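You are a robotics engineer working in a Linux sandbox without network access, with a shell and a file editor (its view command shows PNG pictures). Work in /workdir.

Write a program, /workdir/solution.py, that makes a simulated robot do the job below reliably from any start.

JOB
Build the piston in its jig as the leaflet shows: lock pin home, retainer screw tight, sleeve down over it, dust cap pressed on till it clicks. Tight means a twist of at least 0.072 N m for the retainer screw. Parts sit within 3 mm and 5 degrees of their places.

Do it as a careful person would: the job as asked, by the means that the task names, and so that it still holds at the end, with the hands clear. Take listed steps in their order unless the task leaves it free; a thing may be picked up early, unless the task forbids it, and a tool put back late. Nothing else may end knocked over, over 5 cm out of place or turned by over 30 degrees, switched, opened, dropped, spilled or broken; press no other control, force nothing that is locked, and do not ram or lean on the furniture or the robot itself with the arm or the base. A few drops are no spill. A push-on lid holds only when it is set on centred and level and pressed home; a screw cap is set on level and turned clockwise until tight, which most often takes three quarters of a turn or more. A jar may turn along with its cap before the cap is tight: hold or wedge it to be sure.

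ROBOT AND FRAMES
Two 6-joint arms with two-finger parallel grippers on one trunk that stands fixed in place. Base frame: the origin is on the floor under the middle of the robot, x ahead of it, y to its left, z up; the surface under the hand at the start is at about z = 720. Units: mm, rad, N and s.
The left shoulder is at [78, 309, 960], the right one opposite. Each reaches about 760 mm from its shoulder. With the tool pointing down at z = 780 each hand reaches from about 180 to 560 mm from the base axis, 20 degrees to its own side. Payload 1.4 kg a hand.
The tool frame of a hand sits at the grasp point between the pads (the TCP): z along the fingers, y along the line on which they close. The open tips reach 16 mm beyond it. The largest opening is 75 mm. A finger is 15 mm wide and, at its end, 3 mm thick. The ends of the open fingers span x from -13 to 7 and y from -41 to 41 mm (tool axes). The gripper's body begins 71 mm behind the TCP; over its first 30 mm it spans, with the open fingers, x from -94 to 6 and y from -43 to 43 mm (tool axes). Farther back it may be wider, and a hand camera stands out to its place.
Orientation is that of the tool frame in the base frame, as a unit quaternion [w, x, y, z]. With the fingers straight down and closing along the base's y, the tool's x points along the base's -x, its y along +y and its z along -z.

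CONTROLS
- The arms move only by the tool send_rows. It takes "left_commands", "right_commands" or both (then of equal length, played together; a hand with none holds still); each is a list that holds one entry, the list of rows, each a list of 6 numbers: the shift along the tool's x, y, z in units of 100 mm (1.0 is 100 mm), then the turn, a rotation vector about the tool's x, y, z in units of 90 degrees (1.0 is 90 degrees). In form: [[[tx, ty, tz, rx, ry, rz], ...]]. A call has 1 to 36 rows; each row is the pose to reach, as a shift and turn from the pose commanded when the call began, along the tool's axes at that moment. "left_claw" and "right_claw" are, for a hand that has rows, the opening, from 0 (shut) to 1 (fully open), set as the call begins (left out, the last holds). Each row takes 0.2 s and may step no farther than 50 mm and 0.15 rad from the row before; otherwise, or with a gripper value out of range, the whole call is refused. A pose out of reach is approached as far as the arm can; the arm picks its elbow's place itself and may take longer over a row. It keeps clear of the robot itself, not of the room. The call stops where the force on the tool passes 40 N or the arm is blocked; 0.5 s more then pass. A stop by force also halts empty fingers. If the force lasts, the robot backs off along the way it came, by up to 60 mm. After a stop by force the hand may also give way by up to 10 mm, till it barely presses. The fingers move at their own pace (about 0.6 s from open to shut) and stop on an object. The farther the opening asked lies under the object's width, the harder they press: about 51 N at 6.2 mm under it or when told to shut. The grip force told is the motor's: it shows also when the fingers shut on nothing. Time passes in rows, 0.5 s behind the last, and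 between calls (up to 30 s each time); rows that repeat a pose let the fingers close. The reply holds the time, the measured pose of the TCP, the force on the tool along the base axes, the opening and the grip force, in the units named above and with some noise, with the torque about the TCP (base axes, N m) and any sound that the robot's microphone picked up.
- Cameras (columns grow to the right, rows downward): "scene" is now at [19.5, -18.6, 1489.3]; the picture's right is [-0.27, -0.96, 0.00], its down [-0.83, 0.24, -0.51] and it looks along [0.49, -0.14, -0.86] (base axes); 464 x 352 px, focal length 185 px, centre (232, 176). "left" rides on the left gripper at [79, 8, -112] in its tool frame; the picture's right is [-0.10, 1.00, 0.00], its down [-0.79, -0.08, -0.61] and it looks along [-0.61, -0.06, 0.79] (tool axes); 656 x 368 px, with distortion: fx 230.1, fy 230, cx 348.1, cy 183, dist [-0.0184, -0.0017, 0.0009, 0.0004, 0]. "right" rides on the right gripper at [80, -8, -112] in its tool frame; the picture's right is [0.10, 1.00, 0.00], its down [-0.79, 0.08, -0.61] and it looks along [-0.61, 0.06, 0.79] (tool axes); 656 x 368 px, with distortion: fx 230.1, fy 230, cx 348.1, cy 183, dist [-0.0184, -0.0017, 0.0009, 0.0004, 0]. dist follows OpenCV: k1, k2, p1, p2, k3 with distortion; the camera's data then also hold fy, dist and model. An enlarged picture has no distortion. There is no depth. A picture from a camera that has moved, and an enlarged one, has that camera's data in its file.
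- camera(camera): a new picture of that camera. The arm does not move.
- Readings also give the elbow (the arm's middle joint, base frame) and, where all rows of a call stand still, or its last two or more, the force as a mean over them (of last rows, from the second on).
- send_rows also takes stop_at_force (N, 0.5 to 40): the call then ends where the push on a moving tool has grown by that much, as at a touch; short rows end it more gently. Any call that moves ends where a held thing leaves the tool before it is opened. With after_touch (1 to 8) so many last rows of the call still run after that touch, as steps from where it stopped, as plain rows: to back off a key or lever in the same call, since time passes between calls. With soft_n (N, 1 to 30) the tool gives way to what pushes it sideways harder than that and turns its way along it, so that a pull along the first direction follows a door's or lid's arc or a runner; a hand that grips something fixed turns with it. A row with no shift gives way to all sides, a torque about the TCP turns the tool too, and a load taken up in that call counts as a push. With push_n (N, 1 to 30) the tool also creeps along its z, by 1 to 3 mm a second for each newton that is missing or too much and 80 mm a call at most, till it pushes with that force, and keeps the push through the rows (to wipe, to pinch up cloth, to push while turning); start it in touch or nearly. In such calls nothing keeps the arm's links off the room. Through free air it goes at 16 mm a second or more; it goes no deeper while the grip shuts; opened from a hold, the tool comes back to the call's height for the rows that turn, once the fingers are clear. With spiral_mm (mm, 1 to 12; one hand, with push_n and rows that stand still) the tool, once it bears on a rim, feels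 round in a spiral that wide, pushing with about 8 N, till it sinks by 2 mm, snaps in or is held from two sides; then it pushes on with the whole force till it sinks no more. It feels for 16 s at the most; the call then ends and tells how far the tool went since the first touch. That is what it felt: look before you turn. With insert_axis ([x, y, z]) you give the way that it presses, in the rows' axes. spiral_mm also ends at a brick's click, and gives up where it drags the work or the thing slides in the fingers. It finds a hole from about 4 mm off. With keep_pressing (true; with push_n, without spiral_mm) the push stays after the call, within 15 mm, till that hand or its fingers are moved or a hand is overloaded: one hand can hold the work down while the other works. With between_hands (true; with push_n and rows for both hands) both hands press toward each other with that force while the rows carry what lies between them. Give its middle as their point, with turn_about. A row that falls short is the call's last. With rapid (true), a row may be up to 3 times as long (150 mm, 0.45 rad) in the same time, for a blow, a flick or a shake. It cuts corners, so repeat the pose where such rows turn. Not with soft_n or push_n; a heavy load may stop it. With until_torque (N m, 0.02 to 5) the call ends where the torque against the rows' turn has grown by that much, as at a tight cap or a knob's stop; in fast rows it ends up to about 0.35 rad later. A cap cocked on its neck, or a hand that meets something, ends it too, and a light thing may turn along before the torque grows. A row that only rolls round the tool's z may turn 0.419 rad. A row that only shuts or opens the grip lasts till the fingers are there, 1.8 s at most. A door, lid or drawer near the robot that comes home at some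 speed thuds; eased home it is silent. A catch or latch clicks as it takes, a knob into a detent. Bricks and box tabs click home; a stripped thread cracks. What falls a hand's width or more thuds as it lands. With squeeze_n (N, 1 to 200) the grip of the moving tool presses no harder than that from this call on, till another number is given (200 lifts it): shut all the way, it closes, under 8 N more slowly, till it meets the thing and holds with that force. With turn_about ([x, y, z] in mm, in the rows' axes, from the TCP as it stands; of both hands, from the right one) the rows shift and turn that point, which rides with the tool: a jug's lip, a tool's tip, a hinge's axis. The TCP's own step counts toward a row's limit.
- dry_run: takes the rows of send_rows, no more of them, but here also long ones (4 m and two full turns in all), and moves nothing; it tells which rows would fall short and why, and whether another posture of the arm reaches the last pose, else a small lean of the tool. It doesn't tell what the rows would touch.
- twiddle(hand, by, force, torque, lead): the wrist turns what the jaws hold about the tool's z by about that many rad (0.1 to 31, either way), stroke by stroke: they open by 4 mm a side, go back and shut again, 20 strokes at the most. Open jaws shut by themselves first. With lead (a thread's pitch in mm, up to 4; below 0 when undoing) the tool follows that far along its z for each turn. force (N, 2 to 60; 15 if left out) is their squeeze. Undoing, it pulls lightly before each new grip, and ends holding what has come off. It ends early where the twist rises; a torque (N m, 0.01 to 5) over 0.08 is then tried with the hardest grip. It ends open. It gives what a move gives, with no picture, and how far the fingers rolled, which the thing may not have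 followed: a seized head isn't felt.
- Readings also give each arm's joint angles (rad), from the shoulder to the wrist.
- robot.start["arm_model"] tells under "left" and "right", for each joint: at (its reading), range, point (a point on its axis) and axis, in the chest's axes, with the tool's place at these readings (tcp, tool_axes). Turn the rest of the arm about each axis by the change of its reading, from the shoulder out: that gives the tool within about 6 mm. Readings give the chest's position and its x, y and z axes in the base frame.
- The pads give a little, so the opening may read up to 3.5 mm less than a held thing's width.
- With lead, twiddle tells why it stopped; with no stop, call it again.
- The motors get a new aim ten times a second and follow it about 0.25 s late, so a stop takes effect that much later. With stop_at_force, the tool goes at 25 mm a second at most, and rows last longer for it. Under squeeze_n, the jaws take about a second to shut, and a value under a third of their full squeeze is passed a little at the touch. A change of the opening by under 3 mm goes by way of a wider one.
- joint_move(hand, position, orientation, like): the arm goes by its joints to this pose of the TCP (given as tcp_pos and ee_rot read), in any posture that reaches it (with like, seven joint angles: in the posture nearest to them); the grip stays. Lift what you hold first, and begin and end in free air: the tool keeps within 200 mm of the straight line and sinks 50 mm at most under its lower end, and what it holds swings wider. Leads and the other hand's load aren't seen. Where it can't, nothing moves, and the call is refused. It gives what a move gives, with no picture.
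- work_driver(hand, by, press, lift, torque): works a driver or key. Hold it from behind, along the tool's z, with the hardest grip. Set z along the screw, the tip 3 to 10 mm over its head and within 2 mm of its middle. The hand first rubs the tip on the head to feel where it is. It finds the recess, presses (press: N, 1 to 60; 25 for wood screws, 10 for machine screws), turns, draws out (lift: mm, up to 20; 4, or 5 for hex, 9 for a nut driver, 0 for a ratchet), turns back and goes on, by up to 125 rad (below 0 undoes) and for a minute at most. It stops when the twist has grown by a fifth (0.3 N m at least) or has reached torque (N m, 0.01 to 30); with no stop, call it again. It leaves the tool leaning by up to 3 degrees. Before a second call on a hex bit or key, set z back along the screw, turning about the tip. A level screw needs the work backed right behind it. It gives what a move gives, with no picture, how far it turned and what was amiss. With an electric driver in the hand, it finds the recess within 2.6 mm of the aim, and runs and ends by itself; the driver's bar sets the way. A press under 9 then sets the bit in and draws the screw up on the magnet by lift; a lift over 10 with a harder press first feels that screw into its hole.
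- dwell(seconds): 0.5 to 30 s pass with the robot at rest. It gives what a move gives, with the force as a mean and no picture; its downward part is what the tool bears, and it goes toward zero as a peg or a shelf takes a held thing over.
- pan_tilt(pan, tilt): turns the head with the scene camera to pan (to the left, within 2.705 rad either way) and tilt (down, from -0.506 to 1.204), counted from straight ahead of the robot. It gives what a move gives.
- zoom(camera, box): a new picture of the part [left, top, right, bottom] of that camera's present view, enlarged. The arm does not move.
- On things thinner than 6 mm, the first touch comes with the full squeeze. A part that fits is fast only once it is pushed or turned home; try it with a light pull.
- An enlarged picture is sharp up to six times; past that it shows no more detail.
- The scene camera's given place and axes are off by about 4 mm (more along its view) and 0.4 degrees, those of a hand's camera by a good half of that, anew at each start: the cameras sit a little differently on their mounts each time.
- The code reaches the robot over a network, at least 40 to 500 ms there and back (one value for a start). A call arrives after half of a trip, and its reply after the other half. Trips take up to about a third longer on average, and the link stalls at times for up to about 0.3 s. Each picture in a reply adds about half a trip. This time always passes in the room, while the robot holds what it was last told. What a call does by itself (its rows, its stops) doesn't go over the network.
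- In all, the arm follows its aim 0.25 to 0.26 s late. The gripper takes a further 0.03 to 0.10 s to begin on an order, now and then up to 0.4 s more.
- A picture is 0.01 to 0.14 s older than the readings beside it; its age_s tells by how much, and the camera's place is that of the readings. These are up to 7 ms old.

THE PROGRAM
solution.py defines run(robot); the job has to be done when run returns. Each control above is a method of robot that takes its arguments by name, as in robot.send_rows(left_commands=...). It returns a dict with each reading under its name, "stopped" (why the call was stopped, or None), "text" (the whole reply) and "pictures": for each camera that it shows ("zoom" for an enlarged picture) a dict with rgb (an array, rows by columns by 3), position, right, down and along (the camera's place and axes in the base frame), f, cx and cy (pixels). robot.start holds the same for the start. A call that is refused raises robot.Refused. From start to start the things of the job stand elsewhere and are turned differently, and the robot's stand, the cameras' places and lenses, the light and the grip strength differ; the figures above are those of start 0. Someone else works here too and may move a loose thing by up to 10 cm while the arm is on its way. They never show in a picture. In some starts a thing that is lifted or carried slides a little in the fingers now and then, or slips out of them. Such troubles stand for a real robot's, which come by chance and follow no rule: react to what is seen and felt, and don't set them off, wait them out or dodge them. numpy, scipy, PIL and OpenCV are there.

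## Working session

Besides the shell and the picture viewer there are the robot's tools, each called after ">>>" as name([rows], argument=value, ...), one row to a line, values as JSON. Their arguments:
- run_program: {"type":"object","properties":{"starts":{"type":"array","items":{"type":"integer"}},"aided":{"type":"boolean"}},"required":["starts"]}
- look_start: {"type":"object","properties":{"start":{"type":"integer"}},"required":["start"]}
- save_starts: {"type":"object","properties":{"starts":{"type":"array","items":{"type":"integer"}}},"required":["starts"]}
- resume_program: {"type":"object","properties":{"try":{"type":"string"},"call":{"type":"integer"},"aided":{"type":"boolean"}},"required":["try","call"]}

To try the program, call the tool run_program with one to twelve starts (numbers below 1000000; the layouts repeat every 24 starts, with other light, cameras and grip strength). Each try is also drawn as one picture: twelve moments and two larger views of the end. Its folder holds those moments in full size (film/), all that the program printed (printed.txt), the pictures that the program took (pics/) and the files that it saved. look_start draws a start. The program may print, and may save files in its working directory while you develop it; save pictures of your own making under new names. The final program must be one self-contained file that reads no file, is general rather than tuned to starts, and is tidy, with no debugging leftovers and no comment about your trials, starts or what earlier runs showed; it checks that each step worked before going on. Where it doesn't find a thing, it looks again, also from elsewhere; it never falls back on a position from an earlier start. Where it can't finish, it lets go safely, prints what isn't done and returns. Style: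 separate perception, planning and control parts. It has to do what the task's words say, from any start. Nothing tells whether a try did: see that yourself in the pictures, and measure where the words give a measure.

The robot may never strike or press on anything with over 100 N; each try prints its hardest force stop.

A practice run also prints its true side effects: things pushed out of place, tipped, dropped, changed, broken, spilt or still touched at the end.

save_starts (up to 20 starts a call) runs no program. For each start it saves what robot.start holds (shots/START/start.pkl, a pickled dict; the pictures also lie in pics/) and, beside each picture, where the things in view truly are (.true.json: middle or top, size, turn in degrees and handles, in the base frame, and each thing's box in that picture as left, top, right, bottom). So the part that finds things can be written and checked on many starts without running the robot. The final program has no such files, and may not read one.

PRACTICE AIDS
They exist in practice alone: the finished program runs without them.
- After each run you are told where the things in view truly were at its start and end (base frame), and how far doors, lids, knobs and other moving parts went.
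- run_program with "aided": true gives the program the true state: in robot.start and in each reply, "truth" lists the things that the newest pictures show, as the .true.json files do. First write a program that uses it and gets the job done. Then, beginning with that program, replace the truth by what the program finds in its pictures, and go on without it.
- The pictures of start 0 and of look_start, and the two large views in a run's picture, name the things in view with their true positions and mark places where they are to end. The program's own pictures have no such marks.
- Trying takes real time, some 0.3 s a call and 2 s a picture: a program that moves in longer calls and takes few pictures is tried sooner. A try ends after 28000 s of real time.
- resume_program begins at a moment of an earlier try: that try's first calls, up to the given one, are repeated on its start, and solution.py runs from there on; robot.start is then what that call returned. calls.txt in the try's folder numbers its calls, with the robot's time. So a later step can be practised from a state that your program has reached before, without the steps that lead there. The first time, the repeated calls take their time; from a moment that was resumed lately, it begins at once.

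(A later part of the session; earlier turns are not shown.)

```bash
cd /workdir; wc -l src/*.py dev/harness.py dev/e3.py; cat dev/p.sh; cat dev/e3.py; cat dev/harness.py
```

```text
    26 src/00_head.py
   109 src/10_geometry.py
   134 src/20_shapes.py
   184 src/21_things.py
    77 src/22_kinematics.py
   235 src/23_parts.py
   101 src/24_arm_model.py
   254 src/30_vision.py
   123 src/31_find.py
   301 src/32_eyes.py
   153 src/40_planner.py
   226 src/41_grasps.py
   275 src/50_arm.py
   120 src/60_cell.py
   106 src/61_handling.py
   176 src/62_fitting.py
   101 src/70_job.py
   131 dev/harness.py
    20 dev/e3.py
  2852 total
#!/bin/bash
# p.sh run [from [to]] : filtered log
f=/workdir/runs/$1/printed.txt; [ -f $f ] || f=$(ls /workdir/runs/$1*/printed.txt | head -1)
grep -v -E "  reg |  load |  seated|mean force|joints allow a turn about the tool's z of:|stops so far:" $f | sed -E "s/ \[['\"].*$//" | awk -v a=${2:-0} -v b=${3:-99999} '{ if (match($0,/^\[[0-9]+ /)) n=substr($0,2,RLENGTH-2)+0; if (n>=a && n<=b) print }' | grep -v -E "${X:-NOTHING}" | cut -c1-${W:-170}
START=int(os.getcwd().split('start')[-1]) if 'start' in os.getcwd() else -1
def dev_run(robot,ck=None,only=None):
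    px=proxy(robot); job=Job(px)
    if ck:
        c=restore(ck); job.cell=c; job.bench=c.bench; job.eyes=c.eyes; job.handling=Handling(c)
    instrument(); t0=time.time()
    try:
        if not ck: job.cell.wake(); save('woken',job.cell)
        for part in PARTS.values():
            if part.name in job.bench.mounted or only and part.name not in only: continue
            try: job.mount(part)
            except job.troubles as t:
                print('FAILED',part.name,t); break
            save(part.name,job.cell); print('== real %.0f'%(time.time()-t0))
        job.withdraw()
    except TimeUp: print('TIME UP')
    except Exception: traceback.print_exc(file=__import__('sys').stdout)
    print('MOUNTED',job.bench.mounted,'t %.0f'%PX.clock)
def run(robot):
    dev_run(robot)
# ---- dev harness ----
import pickle,os,time,traceback
from PIL import Image
np.set_printoptions(precision=2,suppress=True,linewidth=170)
CAP=2600
class TimeUp(BaseException): pass
class Proxy:
    def __init__(s,robot): s.r=robot; s.start=robot.start; s.n=0; s.Refused=robot.Refused; s.truth={}; s.clock=0
    def __getattr__(s,k):
        if k.startswith('__'): raise AttributeError(k)
        def f(**a):
            out=getattr(s.r,k)(**a); s.n+=1; s.clock=out.get('clock',s.clock); s.last=out
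            for t in out.get('truth') or []:
                o=s.truth.get(t['name']); s.truth[t['name']]=t
                if o and 'driver' in t['name'] and {k:v for k,v in o.items() if k!='box'}!={k:v for k,v in t.items() if k!='box'}: print('   [reply %d] DRIVER'%s.n,{k:v for k,v in t.items() if k!='box'})
            if out.get('stopped') or out.get('heard') or 'out of reach' in out.get('text',''): print('   [reply %d]'%s.n,str(out.get('stopped'))[:110],'heard',out.get('heard'),'out of reach' in out.get('text',''),flush=True)
            if s.clock>CAP: raise TimeUp()
            return out
        return f
def plain(o,memo):
    if isinstance(o,Proxy): return ('proxy',)
    if isinstance(o,View): return ('view',o.rgb,o.focal,o.centre+.5,o.pose)
    for n,k in KINDS.items():
        if o is k.shape: return ('shape',n)
    if isinstance(o,dict): return ('dict',{k:plain(v,memo) for k,v in o.items()})
    if isinstance(o,(list,tuple)): return ('list' if isinstance(o,list) else 'tuple',[plain(v,memo) for v in o])
    if type(o).__name__ in globals() and hasattr(o,'__dict__') and type(o).__name__!='Rotation':
        if id(o) in memo: return ('ref',id(o))
        memo[id(o)]=1; return ('obj',type(o).__name__,id(o),plain(vars(o),memo))
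    return ('raw',o)
def unplain(p,memo,proxy):
    k=p[0]
    if k=='proxy': return proxy
    if k=='view': return View(*p[1:])
    if k=='shape': return KINDS[p[1]].shape
    if k=='dict': return {a:unplain(b,memo,proxy) for a,b in p[1].items()}
    if k in('list','tuple'): return (list if k=='list' else tuple)(unplain(v,memo,proxy) for v in p[1])
    if k=='ref': return memo[p[1]]
    if k=='obj':
        o=memo[p[2]]=object.__new__(globals()[p[1]]); vars(o).update(unplain(p[3],memo,proxy)); return o
    return p[1]
def save(label,job):
    pickle.dump((PX.n,plain(job,{})),open('ck_%s.pkl'%label,'wb')); print('== checkpoint',label,'call',PX.n,'t %.0f cpu %.0f'%(PX.clock,time.process_time()))
def restore(path):
    PX.n,p=pickle.load(open(path,'rb')); return unplain(p,{},PX)
def proxy(robot):
    global PX; PX=Proxy(robot); return PX
NV=[0]
def keep(view,things,label):
    NV[0]+=1; os.makedirs('v',exist_ok=True)
    pickle.dump(dict(rgb=view.rgb,f=view.focal,c=view.centre+.5,pose=view.pose,screens=plain(view.screens,{}),things=plain(list(things),{})),open('v/%03d_c%d_%s.pkl'%(NV[0],PX.n,label),'wb'))
_Fit=Fit.__init__
def wrap_method(cls,name,after):
    f=getattr(cls,name)
    def g(*a,**k):
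        r=f(*a,**k); after(r,*a,**k); return r
    setattr(cls,name,g)
def sd(info):
    return np.sqrt(np.diag(np.linalg.inv(info+1e-6*np.eye(6))))*np.repeat([1,1/DEG],3)
def show(T): return untwist(T)*np.repeat([1,1/DEG],3)
def log(*a): print('[%d %.0fs]'%(PX.n,PX.clock),*a,flush=True)
def before_method(cls,name,before):
    f=getattr(cls,name)
    def g(*a,**k):
        before(*a,**k); return f(*a,**k)
    setattr(cls,name,g)
LOOKS=[]
def instrument(views=True):
    wrap_method(Eyes,'look',lambda v,e,arm,*a: LOOKS.append((v,arm.side)))
    def flush(e,names,label,last=4):
        if views:
            for v,side in LOOKS[-last:]:
                th=[(e.bench.shapes[n],e.bench.poses[n]) for n in names if n in e.bench.poses]+[(e.bench.shapes[a.load],a.tool@a.grip) for a in e.arms if a.load]
                keep(v,th,label+'_'+side[0])
        LOOKS.clear()
    globals()['flush']=flush
    f0=Eyes.examine; s0=settle_on; SC=[]
    def so(*a,**k):
        r=s0(*a,**k); SC.append(round(r.score,2) if r else None); return r
    globals()['settle_on']=so
    def examine(e,arm,name,**a):
        T=e.bench.poses[name]; t=arm.tool; SC.clear(); r=f0(e,arm,name,**a); U=e.bench.poses[name]
        log('examine',name,arm.side,a or '',r and round(r.score,2),'at',e.bench.middle(name),U[:3,2],'moved',place(U,KINDS[name].middle)-place(T,KINDS[name].middle),'turn',rotation_vector(U[:3,:3]@T[:3,:3].T)/DEG,'dz %.1f'%(arm.tool-t)[2,3],'scores',np.array(SC))
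        LOOKS[-1][0].pose=arm.camera; flush(e,[name],('st_' if a else 'ex_')+name,1); return r
    Eyes.examine=examine
    def ins(r,e,arms,part):
        log('inspect',part.name,'score %.2f edges %.2f worst %.2f col %.2f'%(r.score,r.edges,r.worst,r.colour),show(inv(e.bench.seat(part))@r.pose),'misfit',e.bench.misfit(part)*[1,1,1/DEG]); flush(e,['jig',part.name],'done_'+part.name)
    wrap_method(Eyes,'gauge_stack',lambda r,e,arms: flush(e,['retainer'],'gauge',1))
    r0=Eyes.refine
    def refine(e,arm,name):
        T=e.bench.poses[name]; t=arm.tool; r=r0(e,arm,name); U=e.bench.poses[name]
        log('refine',name,'score %.2f seen %.2f'%(r.score,r.seen),'moved',place(U,KINDS[name].middle)-place(T,KINDS[name].middle),'turn',rotation_vector(U[:3,:3]@T[:3,:3].T)/DEG,'dz %.1f'%(arm.tool-t)[2,3])
        LOOKS[-1][0].pose=arm.camera; flush(e,[name],'rf_'+name,1); return r
    Eyes.refine=refine
    TW={}
    def tf(r,arm,p,ways):
        mz=(arm.moment+np.cross(-arm.tool[:3,:3]@p/1000,arm.force))[2]; TW.update(mz=mz,tw=-2*r-mz,w=arm.width,end=place(arm.tool,p))
    wrap_method(Arm,'twist_felt',tf)
    def tn(r,t,stroke):
        log('stroke',len(stroke),'met',r and round(r,3),*(['Mz %.3f tw %.3f w %.1f'%(TW['mz'],TW['tw'],TW['w']),'end',TW['end']-[*t.axis[:2],t.seat[2,3]]] if TW else []),'seat',t.seat[:2,3]-t.axis[:2]); TW.clear()
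    wrap_method(Tightening,'turn',tn)
    wrap_method(Eyes,'likely_poses',lambda r,e,v,n: (log('likely',n,[place(T,KINDS[n].middle).round().tolist() for T in r[:5]]),keep(v,[(e.bench.shapes[n],T) for T in r[:3]],'likely_'+n)))
    wrap_method(Eyes,'pick_out',lambda r,e,v,n: PX.clock>20 and (log('pick_out',n,*([e.bench.middle(n).round(),e.bench.poses[n][:3,2]] if n in e.bench.poses else [None])),keep(v,[(e.bench.shapes[n],e.bench.poses[n])] if n in e.bench.poses else [],'search_'+n)))
    wrap_method(Eyes,'survey',lambda r,e: log('survey',{n:e.bench.middle(n).round().tolist() for n in KINDS if n in e.bench.poses}))
    wrap_method(GraspPlanner,'choose_stroke',lambda r,g,*a: log('choose_stroke',r[0].side,len(r[1]),'tilt %d'%round(np.arccos(-r[1][0][2,2])/DEG)))
    wrap_method(Eyes,'inspect',ins)
    wrap_method(GraspPlanner,'choose_push',lambda m,g,part,seat: log('push',m.arm.side,'cost %.1f'%m.cost,'z',(seat@m.grasp)[:3,2],'y',(seat@m.grasp)[:3,1],'lever',g.leverage((seat@m.grasp)[None],seat)))
    def fl(fit,e,arm,views,*a):
        log('  load',arm.load,len(views),'edges',np.array([Fit.judge(v,e.bench.shapes[arm.load],fit.pose)[0] for v in views]),'change',show(fit.pose@inv(arm.tool@arm.grip))[3:],place(fit.pose,PARTS[arm.load].tip)-place(arm.tool@arm.grip,PARTS[arm.load].tip),'w %.1f'%arm.width)
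    wrap_method(Eyes,'fit_load',fl)
    wrap_method(Eyes,'fit_seated',lambda fit,e,name,views,*a,**k: log('  seated',name,'edges',np.array([Fit.judge(v,e.bench.shapes[name],fit.pose)[0] for v in views]),'at',place(inv(e.bench.poses['jig']),fit.pose[:3,3]),'axis',(fit.pose[:3,2]@e.bench.poses['jig'][:3,:3])/DEG))
    wrap_method(Eyes,'register',lambda fit,e,arm,v: log('  reg',arm.side,'%.2f'%fit.edges,show(inv(e.bench.poses['jig'])@fit.pose)))
    wrap_method(Eyes,'check_grip',lambda r,e,arm: flush(e,[],'grip_'+arm.load,1))
    def me(r,e,arm,obs,part):
        flush(e,['jig',part.on],'me_'+part.name); T=inv(e.bench.seat(part))@arm.tool@arm.grip
        log('measure',part.name,'tip',place(T,part.tip)-part.tip,'axis',T[:2,2]/DEG,'spin %.1f'%(bearing(T[:3,0])/DEG))
    wrap_method(Eyes,'measure',me)
    wrap_method(Arm,'line_up',lambda r,arm,T,p,way,gap,tol,*a: log('line_up',r,'lead',arm.lead_joint(p,way)[0],'miss',arm.miss(T,p,way,gap,tol)[0]))
    wrap_method(Arm,'advance',lambda r,arm,T,p,way,*a,**k: log('advance',a,'off',place(arm.tool,p)-place(T,p),'rot',rotation_vector(arm.tool[:3,:3]@T[:3,:3].T)/DEG))
    wrap_method(Arm,'line',lambda r,arm,T,*a,**k: log('line',arm.side[0],'off',(arm.tool-T)[:3,3],'rot',rotation_vector(arm.tool[:3,:3]@T[:3,:3].T)/DEG))
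    wrap_method(Arm,'set_jaws',lambda r,arm,o,**k: log('jaws',arm.side[0],o,'->',arm.width))
    def ch(m,g,part):
        part=m.part; r=(m,m.seats); d=lambda T:'tilt %d slope %d'%(np.arccos(-T[2,2])/DEG*np.sign(-T[2,0]),abs(np.arcsin(T[2,1]))/DEG)
        log('choose',part.name,m.arm.side,'hold',part.holds.index(m.hold),'seat' if r[1] else 'TOPPLE' if m.topples else 'LAY','cost %.1f'%m.cost,'spare %d skew %d'%(m.opening-m.hold.width,m.skew/DEG),d(m.tool_on(g.bench.poses[part.name])),'|',d(m.goal@m.grasp))
    wrap_method(GraspPlanner,'choose',ch)
    wrap_method(Arm,'lean',lambda r,arm,T,p,F,*a,**k: log('  lean F %.1f'%norm(F),'off',place(arm.tool,p)-place(T,p),'rot',rotation_vector(arm.tool[:3,:3]@T[:3,:3].T)/DEG,'read',arm.force))
    wrap_method(Arm,'feed',lambda r,arm,T,p,way,*a,**k: log('feed',r,'left %.1f'%arm.behind(T,p,way)))
    def nl(arm,goal,ways):
        import sys
        with open('lag.txt','a') as f: f.write(' '.join([arm.side,sys._getframe(2).f_code.co_name]+['%.5f'%x for x in np.r_[arm.q,arm.aim,ways,goal-arm.posture,arm.droop,arm.band]])+'\n')
    before_method(Arm,'note_lag',nl)
```

```bash
cd /workdir; cat src/00_head.py src/10_geometry.py src/20_shapes.py src/21_things.py
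```

```text
"""Builds the sleeved piston in its jig, in the order of the leaflet.

The file has five parts: geometry, models, perception, planning and control; the job itself comes last.
Lengths are in mm and angles in rad. The world frame is the base frame, set true on the jig.
"""
import contextlib
import functools
import itertools

import cv2
import numpy as np
from scipy.sparse.csgraph import dijkstra
from scipy.spatial import ConvexHull
from scipy.spatial.transform import Rotation


class Trouble(Exception):
    """A step did not work and may be tried again."""


class NoWay(Trouble):
    """No free way leads to a posture."""


class Stopped(Trouble):
    """The robot has cut a move short."""
# ======================================================================================================
# Geometry
# ======================================================================================================

X, Y, Z = np.eye(3)
CROSS = np.array([np.cross(np.eye(3), axis).ravel() for axis in (X, Y, Z)])
DEG = np.pi / 180
norm = np.linalg.norm


def unit(v):
    v = np.asarray(v, float)
    return v / np.maximum(norm(v, axis=-1, keepdims=True), 1e-12)


def wrap(angle):
    return (angle + np.pi) % (2 * np.pi) - np.pi


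def bearing(v):
    return np.arctan2(v[..., 1], v[..., 0])


def rotation(vector):
    vector = np.asarray(vector, float)
    angle = norm(vector, axis=-1)[..., None, None]
    K = (unit(vector) @ CROSS).reshape(vector.shape[:-1] + (3, 3))
    return np.eye(3) + np.sin(angle) * K + (1 - np.cos(angle)) * K @ K


def rotation_vector(R):
    return Rotation.from_matrix(R.reshape(-1, 3, 3)).as_rotvec().reshape(R.shape[:-1])


def frame(R=np.eye(3), p=(0, 0, 0)):
    """A pose, or a stack of poses, as 4 x 4 matrices."""
    R, p = np.asarray(R, float), np.asarray(p, float)
    T = np.zeros(np.broadcast_shapes(R.shape[:-2], p.shape[:-1]) + (4, 4))
    T[..., :3, :3], T[..., :3, 3], T[..., 3, 3] = R, p, 1
    return T


def shift(p):
    return frame(p=p)


def spin(axis, angle):
    return frame(rotation(np.multiply.outer(angle, axis)))


def swung(T, point, angle):
    """The pose turned about the upright through a point."""
    return shift(point) @ spin(Z, angle) @ shift(-point) @ T


def inv(T):
    R = np.swapaxes(T[..., :3, :3], -1, -2)
    return frame(R, -(R @ T[..., :3, 3:])[..., 0])


def place(T, points):
    """The points, given in the frame T, in the frame that T is given in."""
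    points = np.asarray(points, float)
    origin = T[..., :3, 3] if points.ndim == 1 else T[..., None, :3, 3]
    return points @ np.swapaxes(T[..., :3, :3], -1, -2) + origin


def twist(x):
    x = np.asarray(x, float)
    return frame(rotation(x[..., 3:]), x[..., :3])


def untwist(T):
    return np.concatenate([T[..., :3, 3], rotation_vector(T[..., :3, :3])], -1)


def adjoint(T):
    """Carries a small twist from the frame T into the frame that T is given in."""
    R = T[:3, :3]
    return np.block([[R, np.cross(T[:3, 3], R.T).T], [np.zeros((3, 3)), R]])


def turn_between(a, b):
    axis = np.cross(a, b)
    return rotation(unit(axis) * np.arctan2(norm(axis), np.dot(a, b)))


def angle_between(a, b):
    return np.arccos(np.clip(np.sum(unit(a) * unit(b), -1), -1, 1))


def between(A, B, count):
    """Poses on the straight way from A to B, both included."""
    t = np.linspace(0, 1, count + 1)[:, None]
    turn = rotation_vector(B[:3, :3] @ A[:3, :3].T)
    return frame(rotation(t * turn) @ A[:3, :3], A[:3, 3] + t * (B[:3, 3] - A[:3, 3]))


DOWN = spin(Y, np.pi)


def leaning(heading, tilt):
    """A tool with level jaws: straight down, then leaned by tilt toward heading, away from its camera."""
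    return spin(Z, heading) @ spin(Y, -np.asarray(tilt)) @ DOWN


def grid(*axes):
    """All combinations of the values, one array for each axis."""
    return [a.ravel() for a in np.meshgrid(*axes, indexing="ij")]
# ======================================================================================================
# Models
# ======================================================================================================

HERE = np.eye(4)
ALONG_X = spin(Y, np.pi / 2)


def ring(radius, z, count, arc=(0, 2 * np.pi)):
    a = arc[0] + (arc[1] - arc[0]) * (np.arange(count) + 0.5) / count
    return np.c_[radius * np.cos(a), radius * np.sin(a), np.full(count, z)]


def spaced(a, b, gap):
    count = max(2, round(norm(np.subtract(b, a)) / gap))
    return np.linspace(a, b, 2 * count + 1)[1::2]


class Hull:
    """A convex body that blocks the view."""

    def __init__(self, corners, shrink=0.35):
        self.corners = np.asarray(corners, float)
        planes = np.unique(ConvexHull(self.corners).equations.round(5), axis=0)
        self.normals, self.offsets = planes[:, :3], planes[:, 3] + shrink

    def hides(self, eye, points):
        a, b = self.normals @ eye + self.offsets, points @ self.normals.T + self.offsets
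        t = a / np.where(abs(a - b) < 1e-9, 1e-9, a - b)
        enters, leaves = np.where((a > 0) & (b <= 0), t, 0).max(1), np.where((a <= 0) & (b > 0), t, 1).min(1)
        return (enters < leaves) & ~((a > 0) & (b > 0)).any(1)


class Tube:
    """A thin wall round the z axis that blocks the view."""

    def __init__(self, radius, bottom, top):
        self.radius, self.bottom, self.top = radius, bottom, top

    def hides(self, eye, points):
        ways = eye - points
        a, b = (ways[:, :2] ** 2).sum(1) + 1e-9, (ways[:, :2] * points[:, :2]).sum(1)
        square = b ** 2 - a * ((points[:, :2] ** 2).sum(1) - self.radius ** 2)
        t = (np.outer([-1, 1], np.sqrt(abs(square))) - b) / a
        heights = points[:, 2] + t * ways[:, 2]
        return (square > 0) & ((t > 0) & (heights > self.bottom) & (heights < self.top)).any(0)


class Prism:
    """A box whose upright edges are rounded, up to a cylinder; it is what the hands keep clear of."""

    def __init__(self, pose, half, corner=0.0):
        self.pose, self.half, self.corner = pose, np.asarray(half, float), corner

    def moved(self, T):
        return Prism(T @ self.pose, self.half, self.corner)

    def distance(self, points):
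        out = abs((points - self.pose[:3, 3]) @ self.pose[:3, :3]) - self.half + [self.corner, self.corner, 0]
        side = norm(np.maximum(out[..., :2], 0), axis=-1) + np.minimum(out[..., :2].max(-1), 0) - self.corner
        return np.hypot(np.maximum(side, 0), np.maximum(out[..., 2], 0)) + np.minimum(np.maximum(side, out[..., 2]), 0)


class Shape:
    """The edges, coloured surfaces and solid bodies of a thing, in its own frame."""

    def __init__(self, gap=2.0):
        self.gap = gap
        self.edge_rows = np.zeros((0, 7))
        self.spots, self.spot_colours = np.zeros((0, 3)), []
        self.skin = np.zeros((0, 3))
        self.walls, self.hulls, self.tubes, self.prisms = [], [], [], []

    def edge(self, points, ways, weight):
        if weight:
            self.edge_rows = np.vstack([self.edge_rows, np.c_[points, ways, np.full(len(points), weight)]])

    def line(self, a, b, weight=1.0):
        points = spaced(a, b, self.gap)
        self.edge(points, np.tile(unit(np.subtract(b, a)), (len(points), 1)), weight)

    def circle(self, radius, z, weight=1.0, T=HERE, arc=(0, 2 * np.pi)):
        points = ring(radius, z, max(10, round(radius * (arc[1] - arc[0]) / self.gap)), arc)
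        self.edge(place(T, points), unit(np.cross(Z, points)) @ T[:3, :3].T, weight)

    def paint(self, colour, points):
        if colour:
            self.spots = np.vstack([self.spots, points])
            self.spot_colours += [colour] * len(points)

    def drum(self, radius, bottom, top, colour=None, rims=(1, 1), T=HERE, bore=0.0, opaque=True):
        self.circle(radius, bottom, rims[0], T)
        self.circle(radius, top, rims[1], T)
        self.walls.append((radius, spaced(bottom, top, self.gap), T))
        rims = np.vstack([ring(radius, bottom, 24), ring(radius, top, 24)])
        if opaque:
            self.hulls.append(Hull(place(T, rims)))
        self.prisms.append(Prism(T @ shift((bottom + top) / 2 * Z), [radius, radius, (top - bottom) / 2], radius))
        count = max(6, round(radius / self.gap))
        side = np.vstack([ring(radius, z, count) for z in spaced(bottom, top, 5 * self.gap)])
        ends = [ring(r, z, count) for r in spaced(bore, radius, 5 * self.gap) for z in (bottom, top)]
        self.paint(colour, place(T, np.vstack([side] + ends * opaque)))
        self.skin = np.vstack([self.skin, place(T, np.vstack([rims[::2], side[::2]]))])

    def block(self, low, high, colour=None, corner=0.0, weights=(1, 1, 1)):
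        """weights: of the lower, the upright and the upper edges."""
        low, high = np.array(low, float), np.array(high, float)
        corners = np.array(list(itertools.product(*zip(low, high))))
        for a, b in itertools.combinations(corners, 2):
            if np.count_nonzero(a - b) == 1:
                trim = unit(b - a) * max(corner, 1) * (a[2] == b[2])
                self.line(a + trim, b - trim, weights[1 if a[2] != b[2] else 0 if a[2] == low[2] else 2])
        self.hulls.append(Hull(corners))
        self.prisms.append(Prism(shift((low + high) / 2), (high - low) / 2, corner))
        steps = np.array(list(itertools.product([0, 0.2, 0.5, 0.8, 1], repeat=3)))
        self.paint(colour, low + steps[(steps % 1 == 0).sum(1) == 1] * (high - low))
        self.skin = np.vstack([self.skin, low + steps[(steps % 1 == 0).sum(1) > 1] * (high - low)])

    def edges(self, eye):
        """Rows of point, direction and weight, with the outlines of the round bodies as seen from eye."""
        rows = [self.edge_rows]
        for radius, heights, T in self.walls:
            local = (eye - T[:3, 3]) @ T[:3, :3]
            away = max(np.hypot(local[0], local[1]), 1e-6)
            for a in bearing(local) + np.array([-1, 1]) * np.arccos(min(1, radius / away)):
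                points = place(T, [radius * np.cos(a), radius * np.sin(a), 0]) + heights[:, None] * T[:3, 2]
                rows.append(np.c_[points, np.tile(np.r_[T[:3, 2], away > 1.05 * radius], (len(points), 1))])
        return np.vstack(rows)

    def hides(self, eye, points):
        hidden = np.zeros(len(points), bool)
        for body in self.hulls + self.tubes:
            hidden |= body.hides(eye, points)
        return hidden
TABLE = 720.0
PEDESTALS = {"seal": -25.0, "retainer": 55.0}


def jig_shape():
    """From the foot of the post; the pin's hole faces -x and the slot runs along y."""
    s = Shape(3.0)
    s.block([-62.5, -65.5, 0], [50.6, 65.5, 10.1], "orange", 6, (0.3, 0, 1))
    s.block([-30.84, -34.96, 10.1], [30.84, 34.96, 57.7], "blue")
    for x in (-59.8, -48):
        s.line([x, -33, 10.1], [x, 33, 10.1])
    for y in (-33, 33):
        s.line([-59.8, y, 10.1], [-48, y, 10.1])
    for radius in (9.17, 5.36):
        s.circle(radius, -30.84, 1.5, shift(33.5 * Z) @ ALONG_X)
    s.drum(23.75, 57.7, 80, rims=(0, 0))
    for middle, z in itertools.product((0, np.pi), (57.7, 80)):
        s.circle(23.75, z, arc=(middle - 1.15, middle + 1.15))
    for x in (-7.74, 7.74):
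        s.line([x, -19, 80], [x, 19, 80])
    return s


def rod_shape(disc=23.55, thick=7.0, boss=8.4, top=11.9, drop=46.4, eye=19.6, half=6.1, race=13.2, hub=8.2,
              bore=6.0, wide=9.9, narrow=5.7, bend=8.0, web=4.1, tap=2.9):
    """From the underside of the disc, z toward the boss, x along the eye's bore."""
    s = Shape()
    s.drum(disc, 0, thick, "metal", bore=8)
    s.drum(boss, thick, top, rims=(0.5, 1))
    s.circle(tap, top)
    E = shift(-drop * Z) @ ALONG_X
    s.drum(eye, -half, half, "metal", T=E, bore=6)
    for x in (-half, half):
        for radius, weight in ((race, 1), (hub, 1), (bore, 0.5)):
            s.circle(radius, x, weight, E)
    side = [(wide, 0), (wide, -bend), (narrow, 18.5 - drop)]
    for x, y in itertools.product((-web, web), (-1, 1)):
        for (y0, z0), (y1, z1) in zip(side, side[1:]):
            s.line([x, y * y0, z0], [x, y * y1, z1])
    s.hulls.append(Hull([[x, y * w, z] for x in (-web, web) for y in (-1, 1) for w, z in side]))
    s.prisms.append(Prism(shift(-14 * Z), [web, wide, 14]))
    return s


def pin_shape(shaft=5.15, length=57.0, point=4.15, knob=11.25, back=23.3, chamfer=1.5, face=10.0):
    """From the knob's shoulder, z toward the point."""
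    s = Shape(1.6)
    s.drum(shaft, 0, length - 1.2, "metal", rims=(0.5, 0))
    s.circle(point, length)
    s.drum(knob, chamfer - back, -chamfer, "red", rims=(0.6, 0.6))
    s.circle(face, -back)
    s.circle(face, 0)
    return s


def seal_shape(outer=24.3, inner=22.65, height=6.9, hole=10.4, floor=2.25, foot=24.1, bevel=0.75):
    s = Shape()
    s.drum(outer, bevel, height, "brown", rims=(0, 1), opaque=False)
    for radius, z in ((foot, bevel), (hole, bevel), (hole, floor), (inner, height - 0.1)):
        s.circle(radius, z)
    s.hulls.append(Hull(np.vstack([ring(foot, bevel, 24), ring(foot, floor, 24)])))
    s.tubes.append(Tube((outer + inner) / 2, bevel + 0.4, height - 0.5))
    s.paint("brown", np.vstack([ring(r, z, 16) for r in (13, 19) for z in (bevel, floor)]))
    s.skin = np.vstack([s.skin, ring(foot - bevel, 0, 12)])
    return s


def retainer_shape(radius=22.1, low=0.65, high=7.25, top=7.8, groove=12.95, hole=3.75, recess=11.4):
    s = Shape()
    s.drum(radius, low, high, "grey", bore=5)
    s.circle(groove, top, 0.7)
    s.circle(hole, top, 2)
    s.circle(recess, -0.3, 1.5)
    return s


def screw_shape(shank=2.42, length=11.4, head=4.4, rim=3.0, crown=3.64, top=3.95, recess=2.8):
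    """From the underside of the head, z toward the recess."""
    s = Shape(0.7)
    s.drum(shank, -length, 0, "metal", rims=(1, 0))
    s.drum(head, 0, rim, "metal")
    s.circle(crown, top, 0.5)
    s.circle(recess, top, 0.5)
    return s


def sleeve_shape(body=27.8, flange=29.6, height=52.2, under=48.7, mouth=27.1, bore=25.0):
    s = Shape(2.5)
    s.drum(body, 0, under, "dark", rims=(1, 0), bore=25)
    s.drum(flange, under, height, rims=(0.5, 1))
    s.circle(mouth, height)
    s.circle(bore, 0)
    return s


def cap_shape(brim=29.9, under=4.8, upper=6.4, knob=10.9, shoulder=17.2, crown=9.35, top=19.0, plug=24.5, face=23.45):
    s = Shape()
    s.drum(plug, 0.9, under, rims=(0.6, 0))
    s.circle(face, -0.4, 0.6)
    s.paint("red", ring(15, 0, 12))
    s.skin = np.vstack([s.skin, ring(face, 0, 12)])
    s.drum(brim, under, upper, "red", bore=10)
    s.drum(knob, upper, shoulder, "red", rims=(0.5, 0.7))
    s.circle(crown, top, 0.5)
    return s


def board_shape(long=95.0, wide=45.0, thick=12.0):
    s = Shape(5.0)
    s.block([-long, -wide, 0], [long, wide, thick], "white", 6, (0.3, 0, 1))
    s.prisms += [Prism(shift([x, 0, 16]), [17, 17, 5], 17) for x in PEDESTALS.values()]
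    return s


def stand_shape(deep=35.0, wide=52.5, height=70.0):
    """The block that holds the driver."""
    s = Shape(4.0)
    s.block([-deep, -wide, 0], [deep, wide, height], "dark", weights=(1, 0.6, 1))
    return s


def fork_shape(half=36.0, thick=5.5, post=17.2, height=75.0):
    s = Shape(4.0)
    s.block([-half, -half, 0], [half, half, thick], "dark", 2, (1, 0, 0.6))
    s.drum(post, thick, height, "dark", rims=(0.3, 0.6))
    return s


def rest_shape(long=41.0, wide=22.0, thick=3.0):
    s = Shape(4.0)
    s.block([-long, -wide, 0], [long, wide, thick], "dark", 2, (1, 0, 0.6))
    s.prisms.append(Prism(shift(8 * Z), [long - 5, 14, 8]))
    return s


def driver_shape(deep=21.0, wide=21.0, low=99.5, top=208.0, fillet=7.3, panel=12.6, panel_low=114.3, panel_top=177.6,
                 nose=14.1, chin=82.1, neck=74.0, collar=6.8, bit=3.2, taper=6.0, berth=8.0):
    """From the point of the bit, z up the body; the way bar runs along x. The hands give it a berth."""
    s = Shape(2.5)
    inner = np.array(list(itertools.product((fillet - deep, deep - fillet), (fillet - wide, wide - fillet),
                                            (low + fillet, top - fillet))))
    ball = unit(list(itertools.product((0, 0.45, 1), repeat=3))[1:]) * fillet
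    s.hulls.append(Hull(np.vstack([c + ball * np.sign(c - inner.mean(0)) for c in inner]), 0.1))
    for a, b in itertools.combinations(inner, 2):
        if np.count_nonzero(a - b) == 1:
            s.walls.append((fillet, spaced(0, norm(b - a), s.gap), frame(turn_between(Z, unit(b - a)), a)))
    s.prisms += [Prism(shift((low + top) / 2 * Z), np.add([deep, wide, (top - low) / 2], berth), fillet + berth),
                 Prism(shift(90 * Z), np.add([27, 4, 5], berth), berth)]
    s.paint("yellow", [[x * deep, y, z] for x in (-1, 1) for y in (-12, 0, 12) for z in spaced(low, top, 15)])
    s.paint("yellow", [[x, y * wide, z] for x in (-15, 15) for y in (-1, 1) for z in spaced(low, top, 15)])
    s.skin = np.array([[x * deep, y * wide, z] for x in (-1, 1) for y in (-1, 1) for z in np.linspace(low, top, 6)])
    for y in (-wide, wide):
        corners = [[-panel, y, panel_low], [panel, y, panel_low], [panel, y, panel_top], [-panel, y, panel_top]]
        for a, b in zip(corners, np.roll(corners, 1, 0)):
            s.line(a, b, 1.5)
    s.drum(nose, chin, low, rims=(0.3, 0))
    s.hulls.append(Hull(np.vstack([ring(nose, chin, 16), ring(collar, neck, 16)])))
    s.circle(collar, neck, 0.5)
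    s.drum(bit, taper, neck, rims=(0, 0))
    s.skin = np.vstack([s.skin, [0, 0, 0]])
    return s


@functools.lru_cache(None)
def hand_shape(opening):
    """The fingers and the gripper's body in the tool's frame; the fingers' straight side faces the hand's camera."""
    s = Shape(1.5)
    front, back, tip, knee = 6.6, -5.8, 16.0, -10.7
    for side in (-1, 1):
        def at(x, out, z):
            return [x, side * (opening / 2 + out), z]

        s.line(at(front, 0.3, tip), at(front, 2.3, tip), 3)
        s.line(at(front - 1.5, 0, tip), at(back + 1, 0, tip), 2)
        s.line(at(back - 2, 0, tip - 2), at(-45, 1, -33))
        s.line(at(front, 2.8, tip - 1), at(front, 7.5, knee))
        s.line(at(front, 7.5, knee), at(front, 19.9, -40))
        end = ((front, tip, 2.6), (back, tip, 2.6), (-28, knee, 3), (front, knee, 7.5))
        root = ((front, knee, 7.5), (-28, knee, 3), (-80, -62, 12), (front, -40, 19.9), (front, -71, 27))
        s.hulls.append(Hull([at(x, out, z) for x, z, wide in end for out in (0, wide)]))
        s.hulls.append(Hull([at(x, out, z) for x, z, wide in root for out in (1, wide)]))
    s.hulls.append(Hull(list(itertools.product((-94, 6), (-43, 43), (-71, -101)))))
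    s.skin = s.edge_rows[:, :3]
    return s
```

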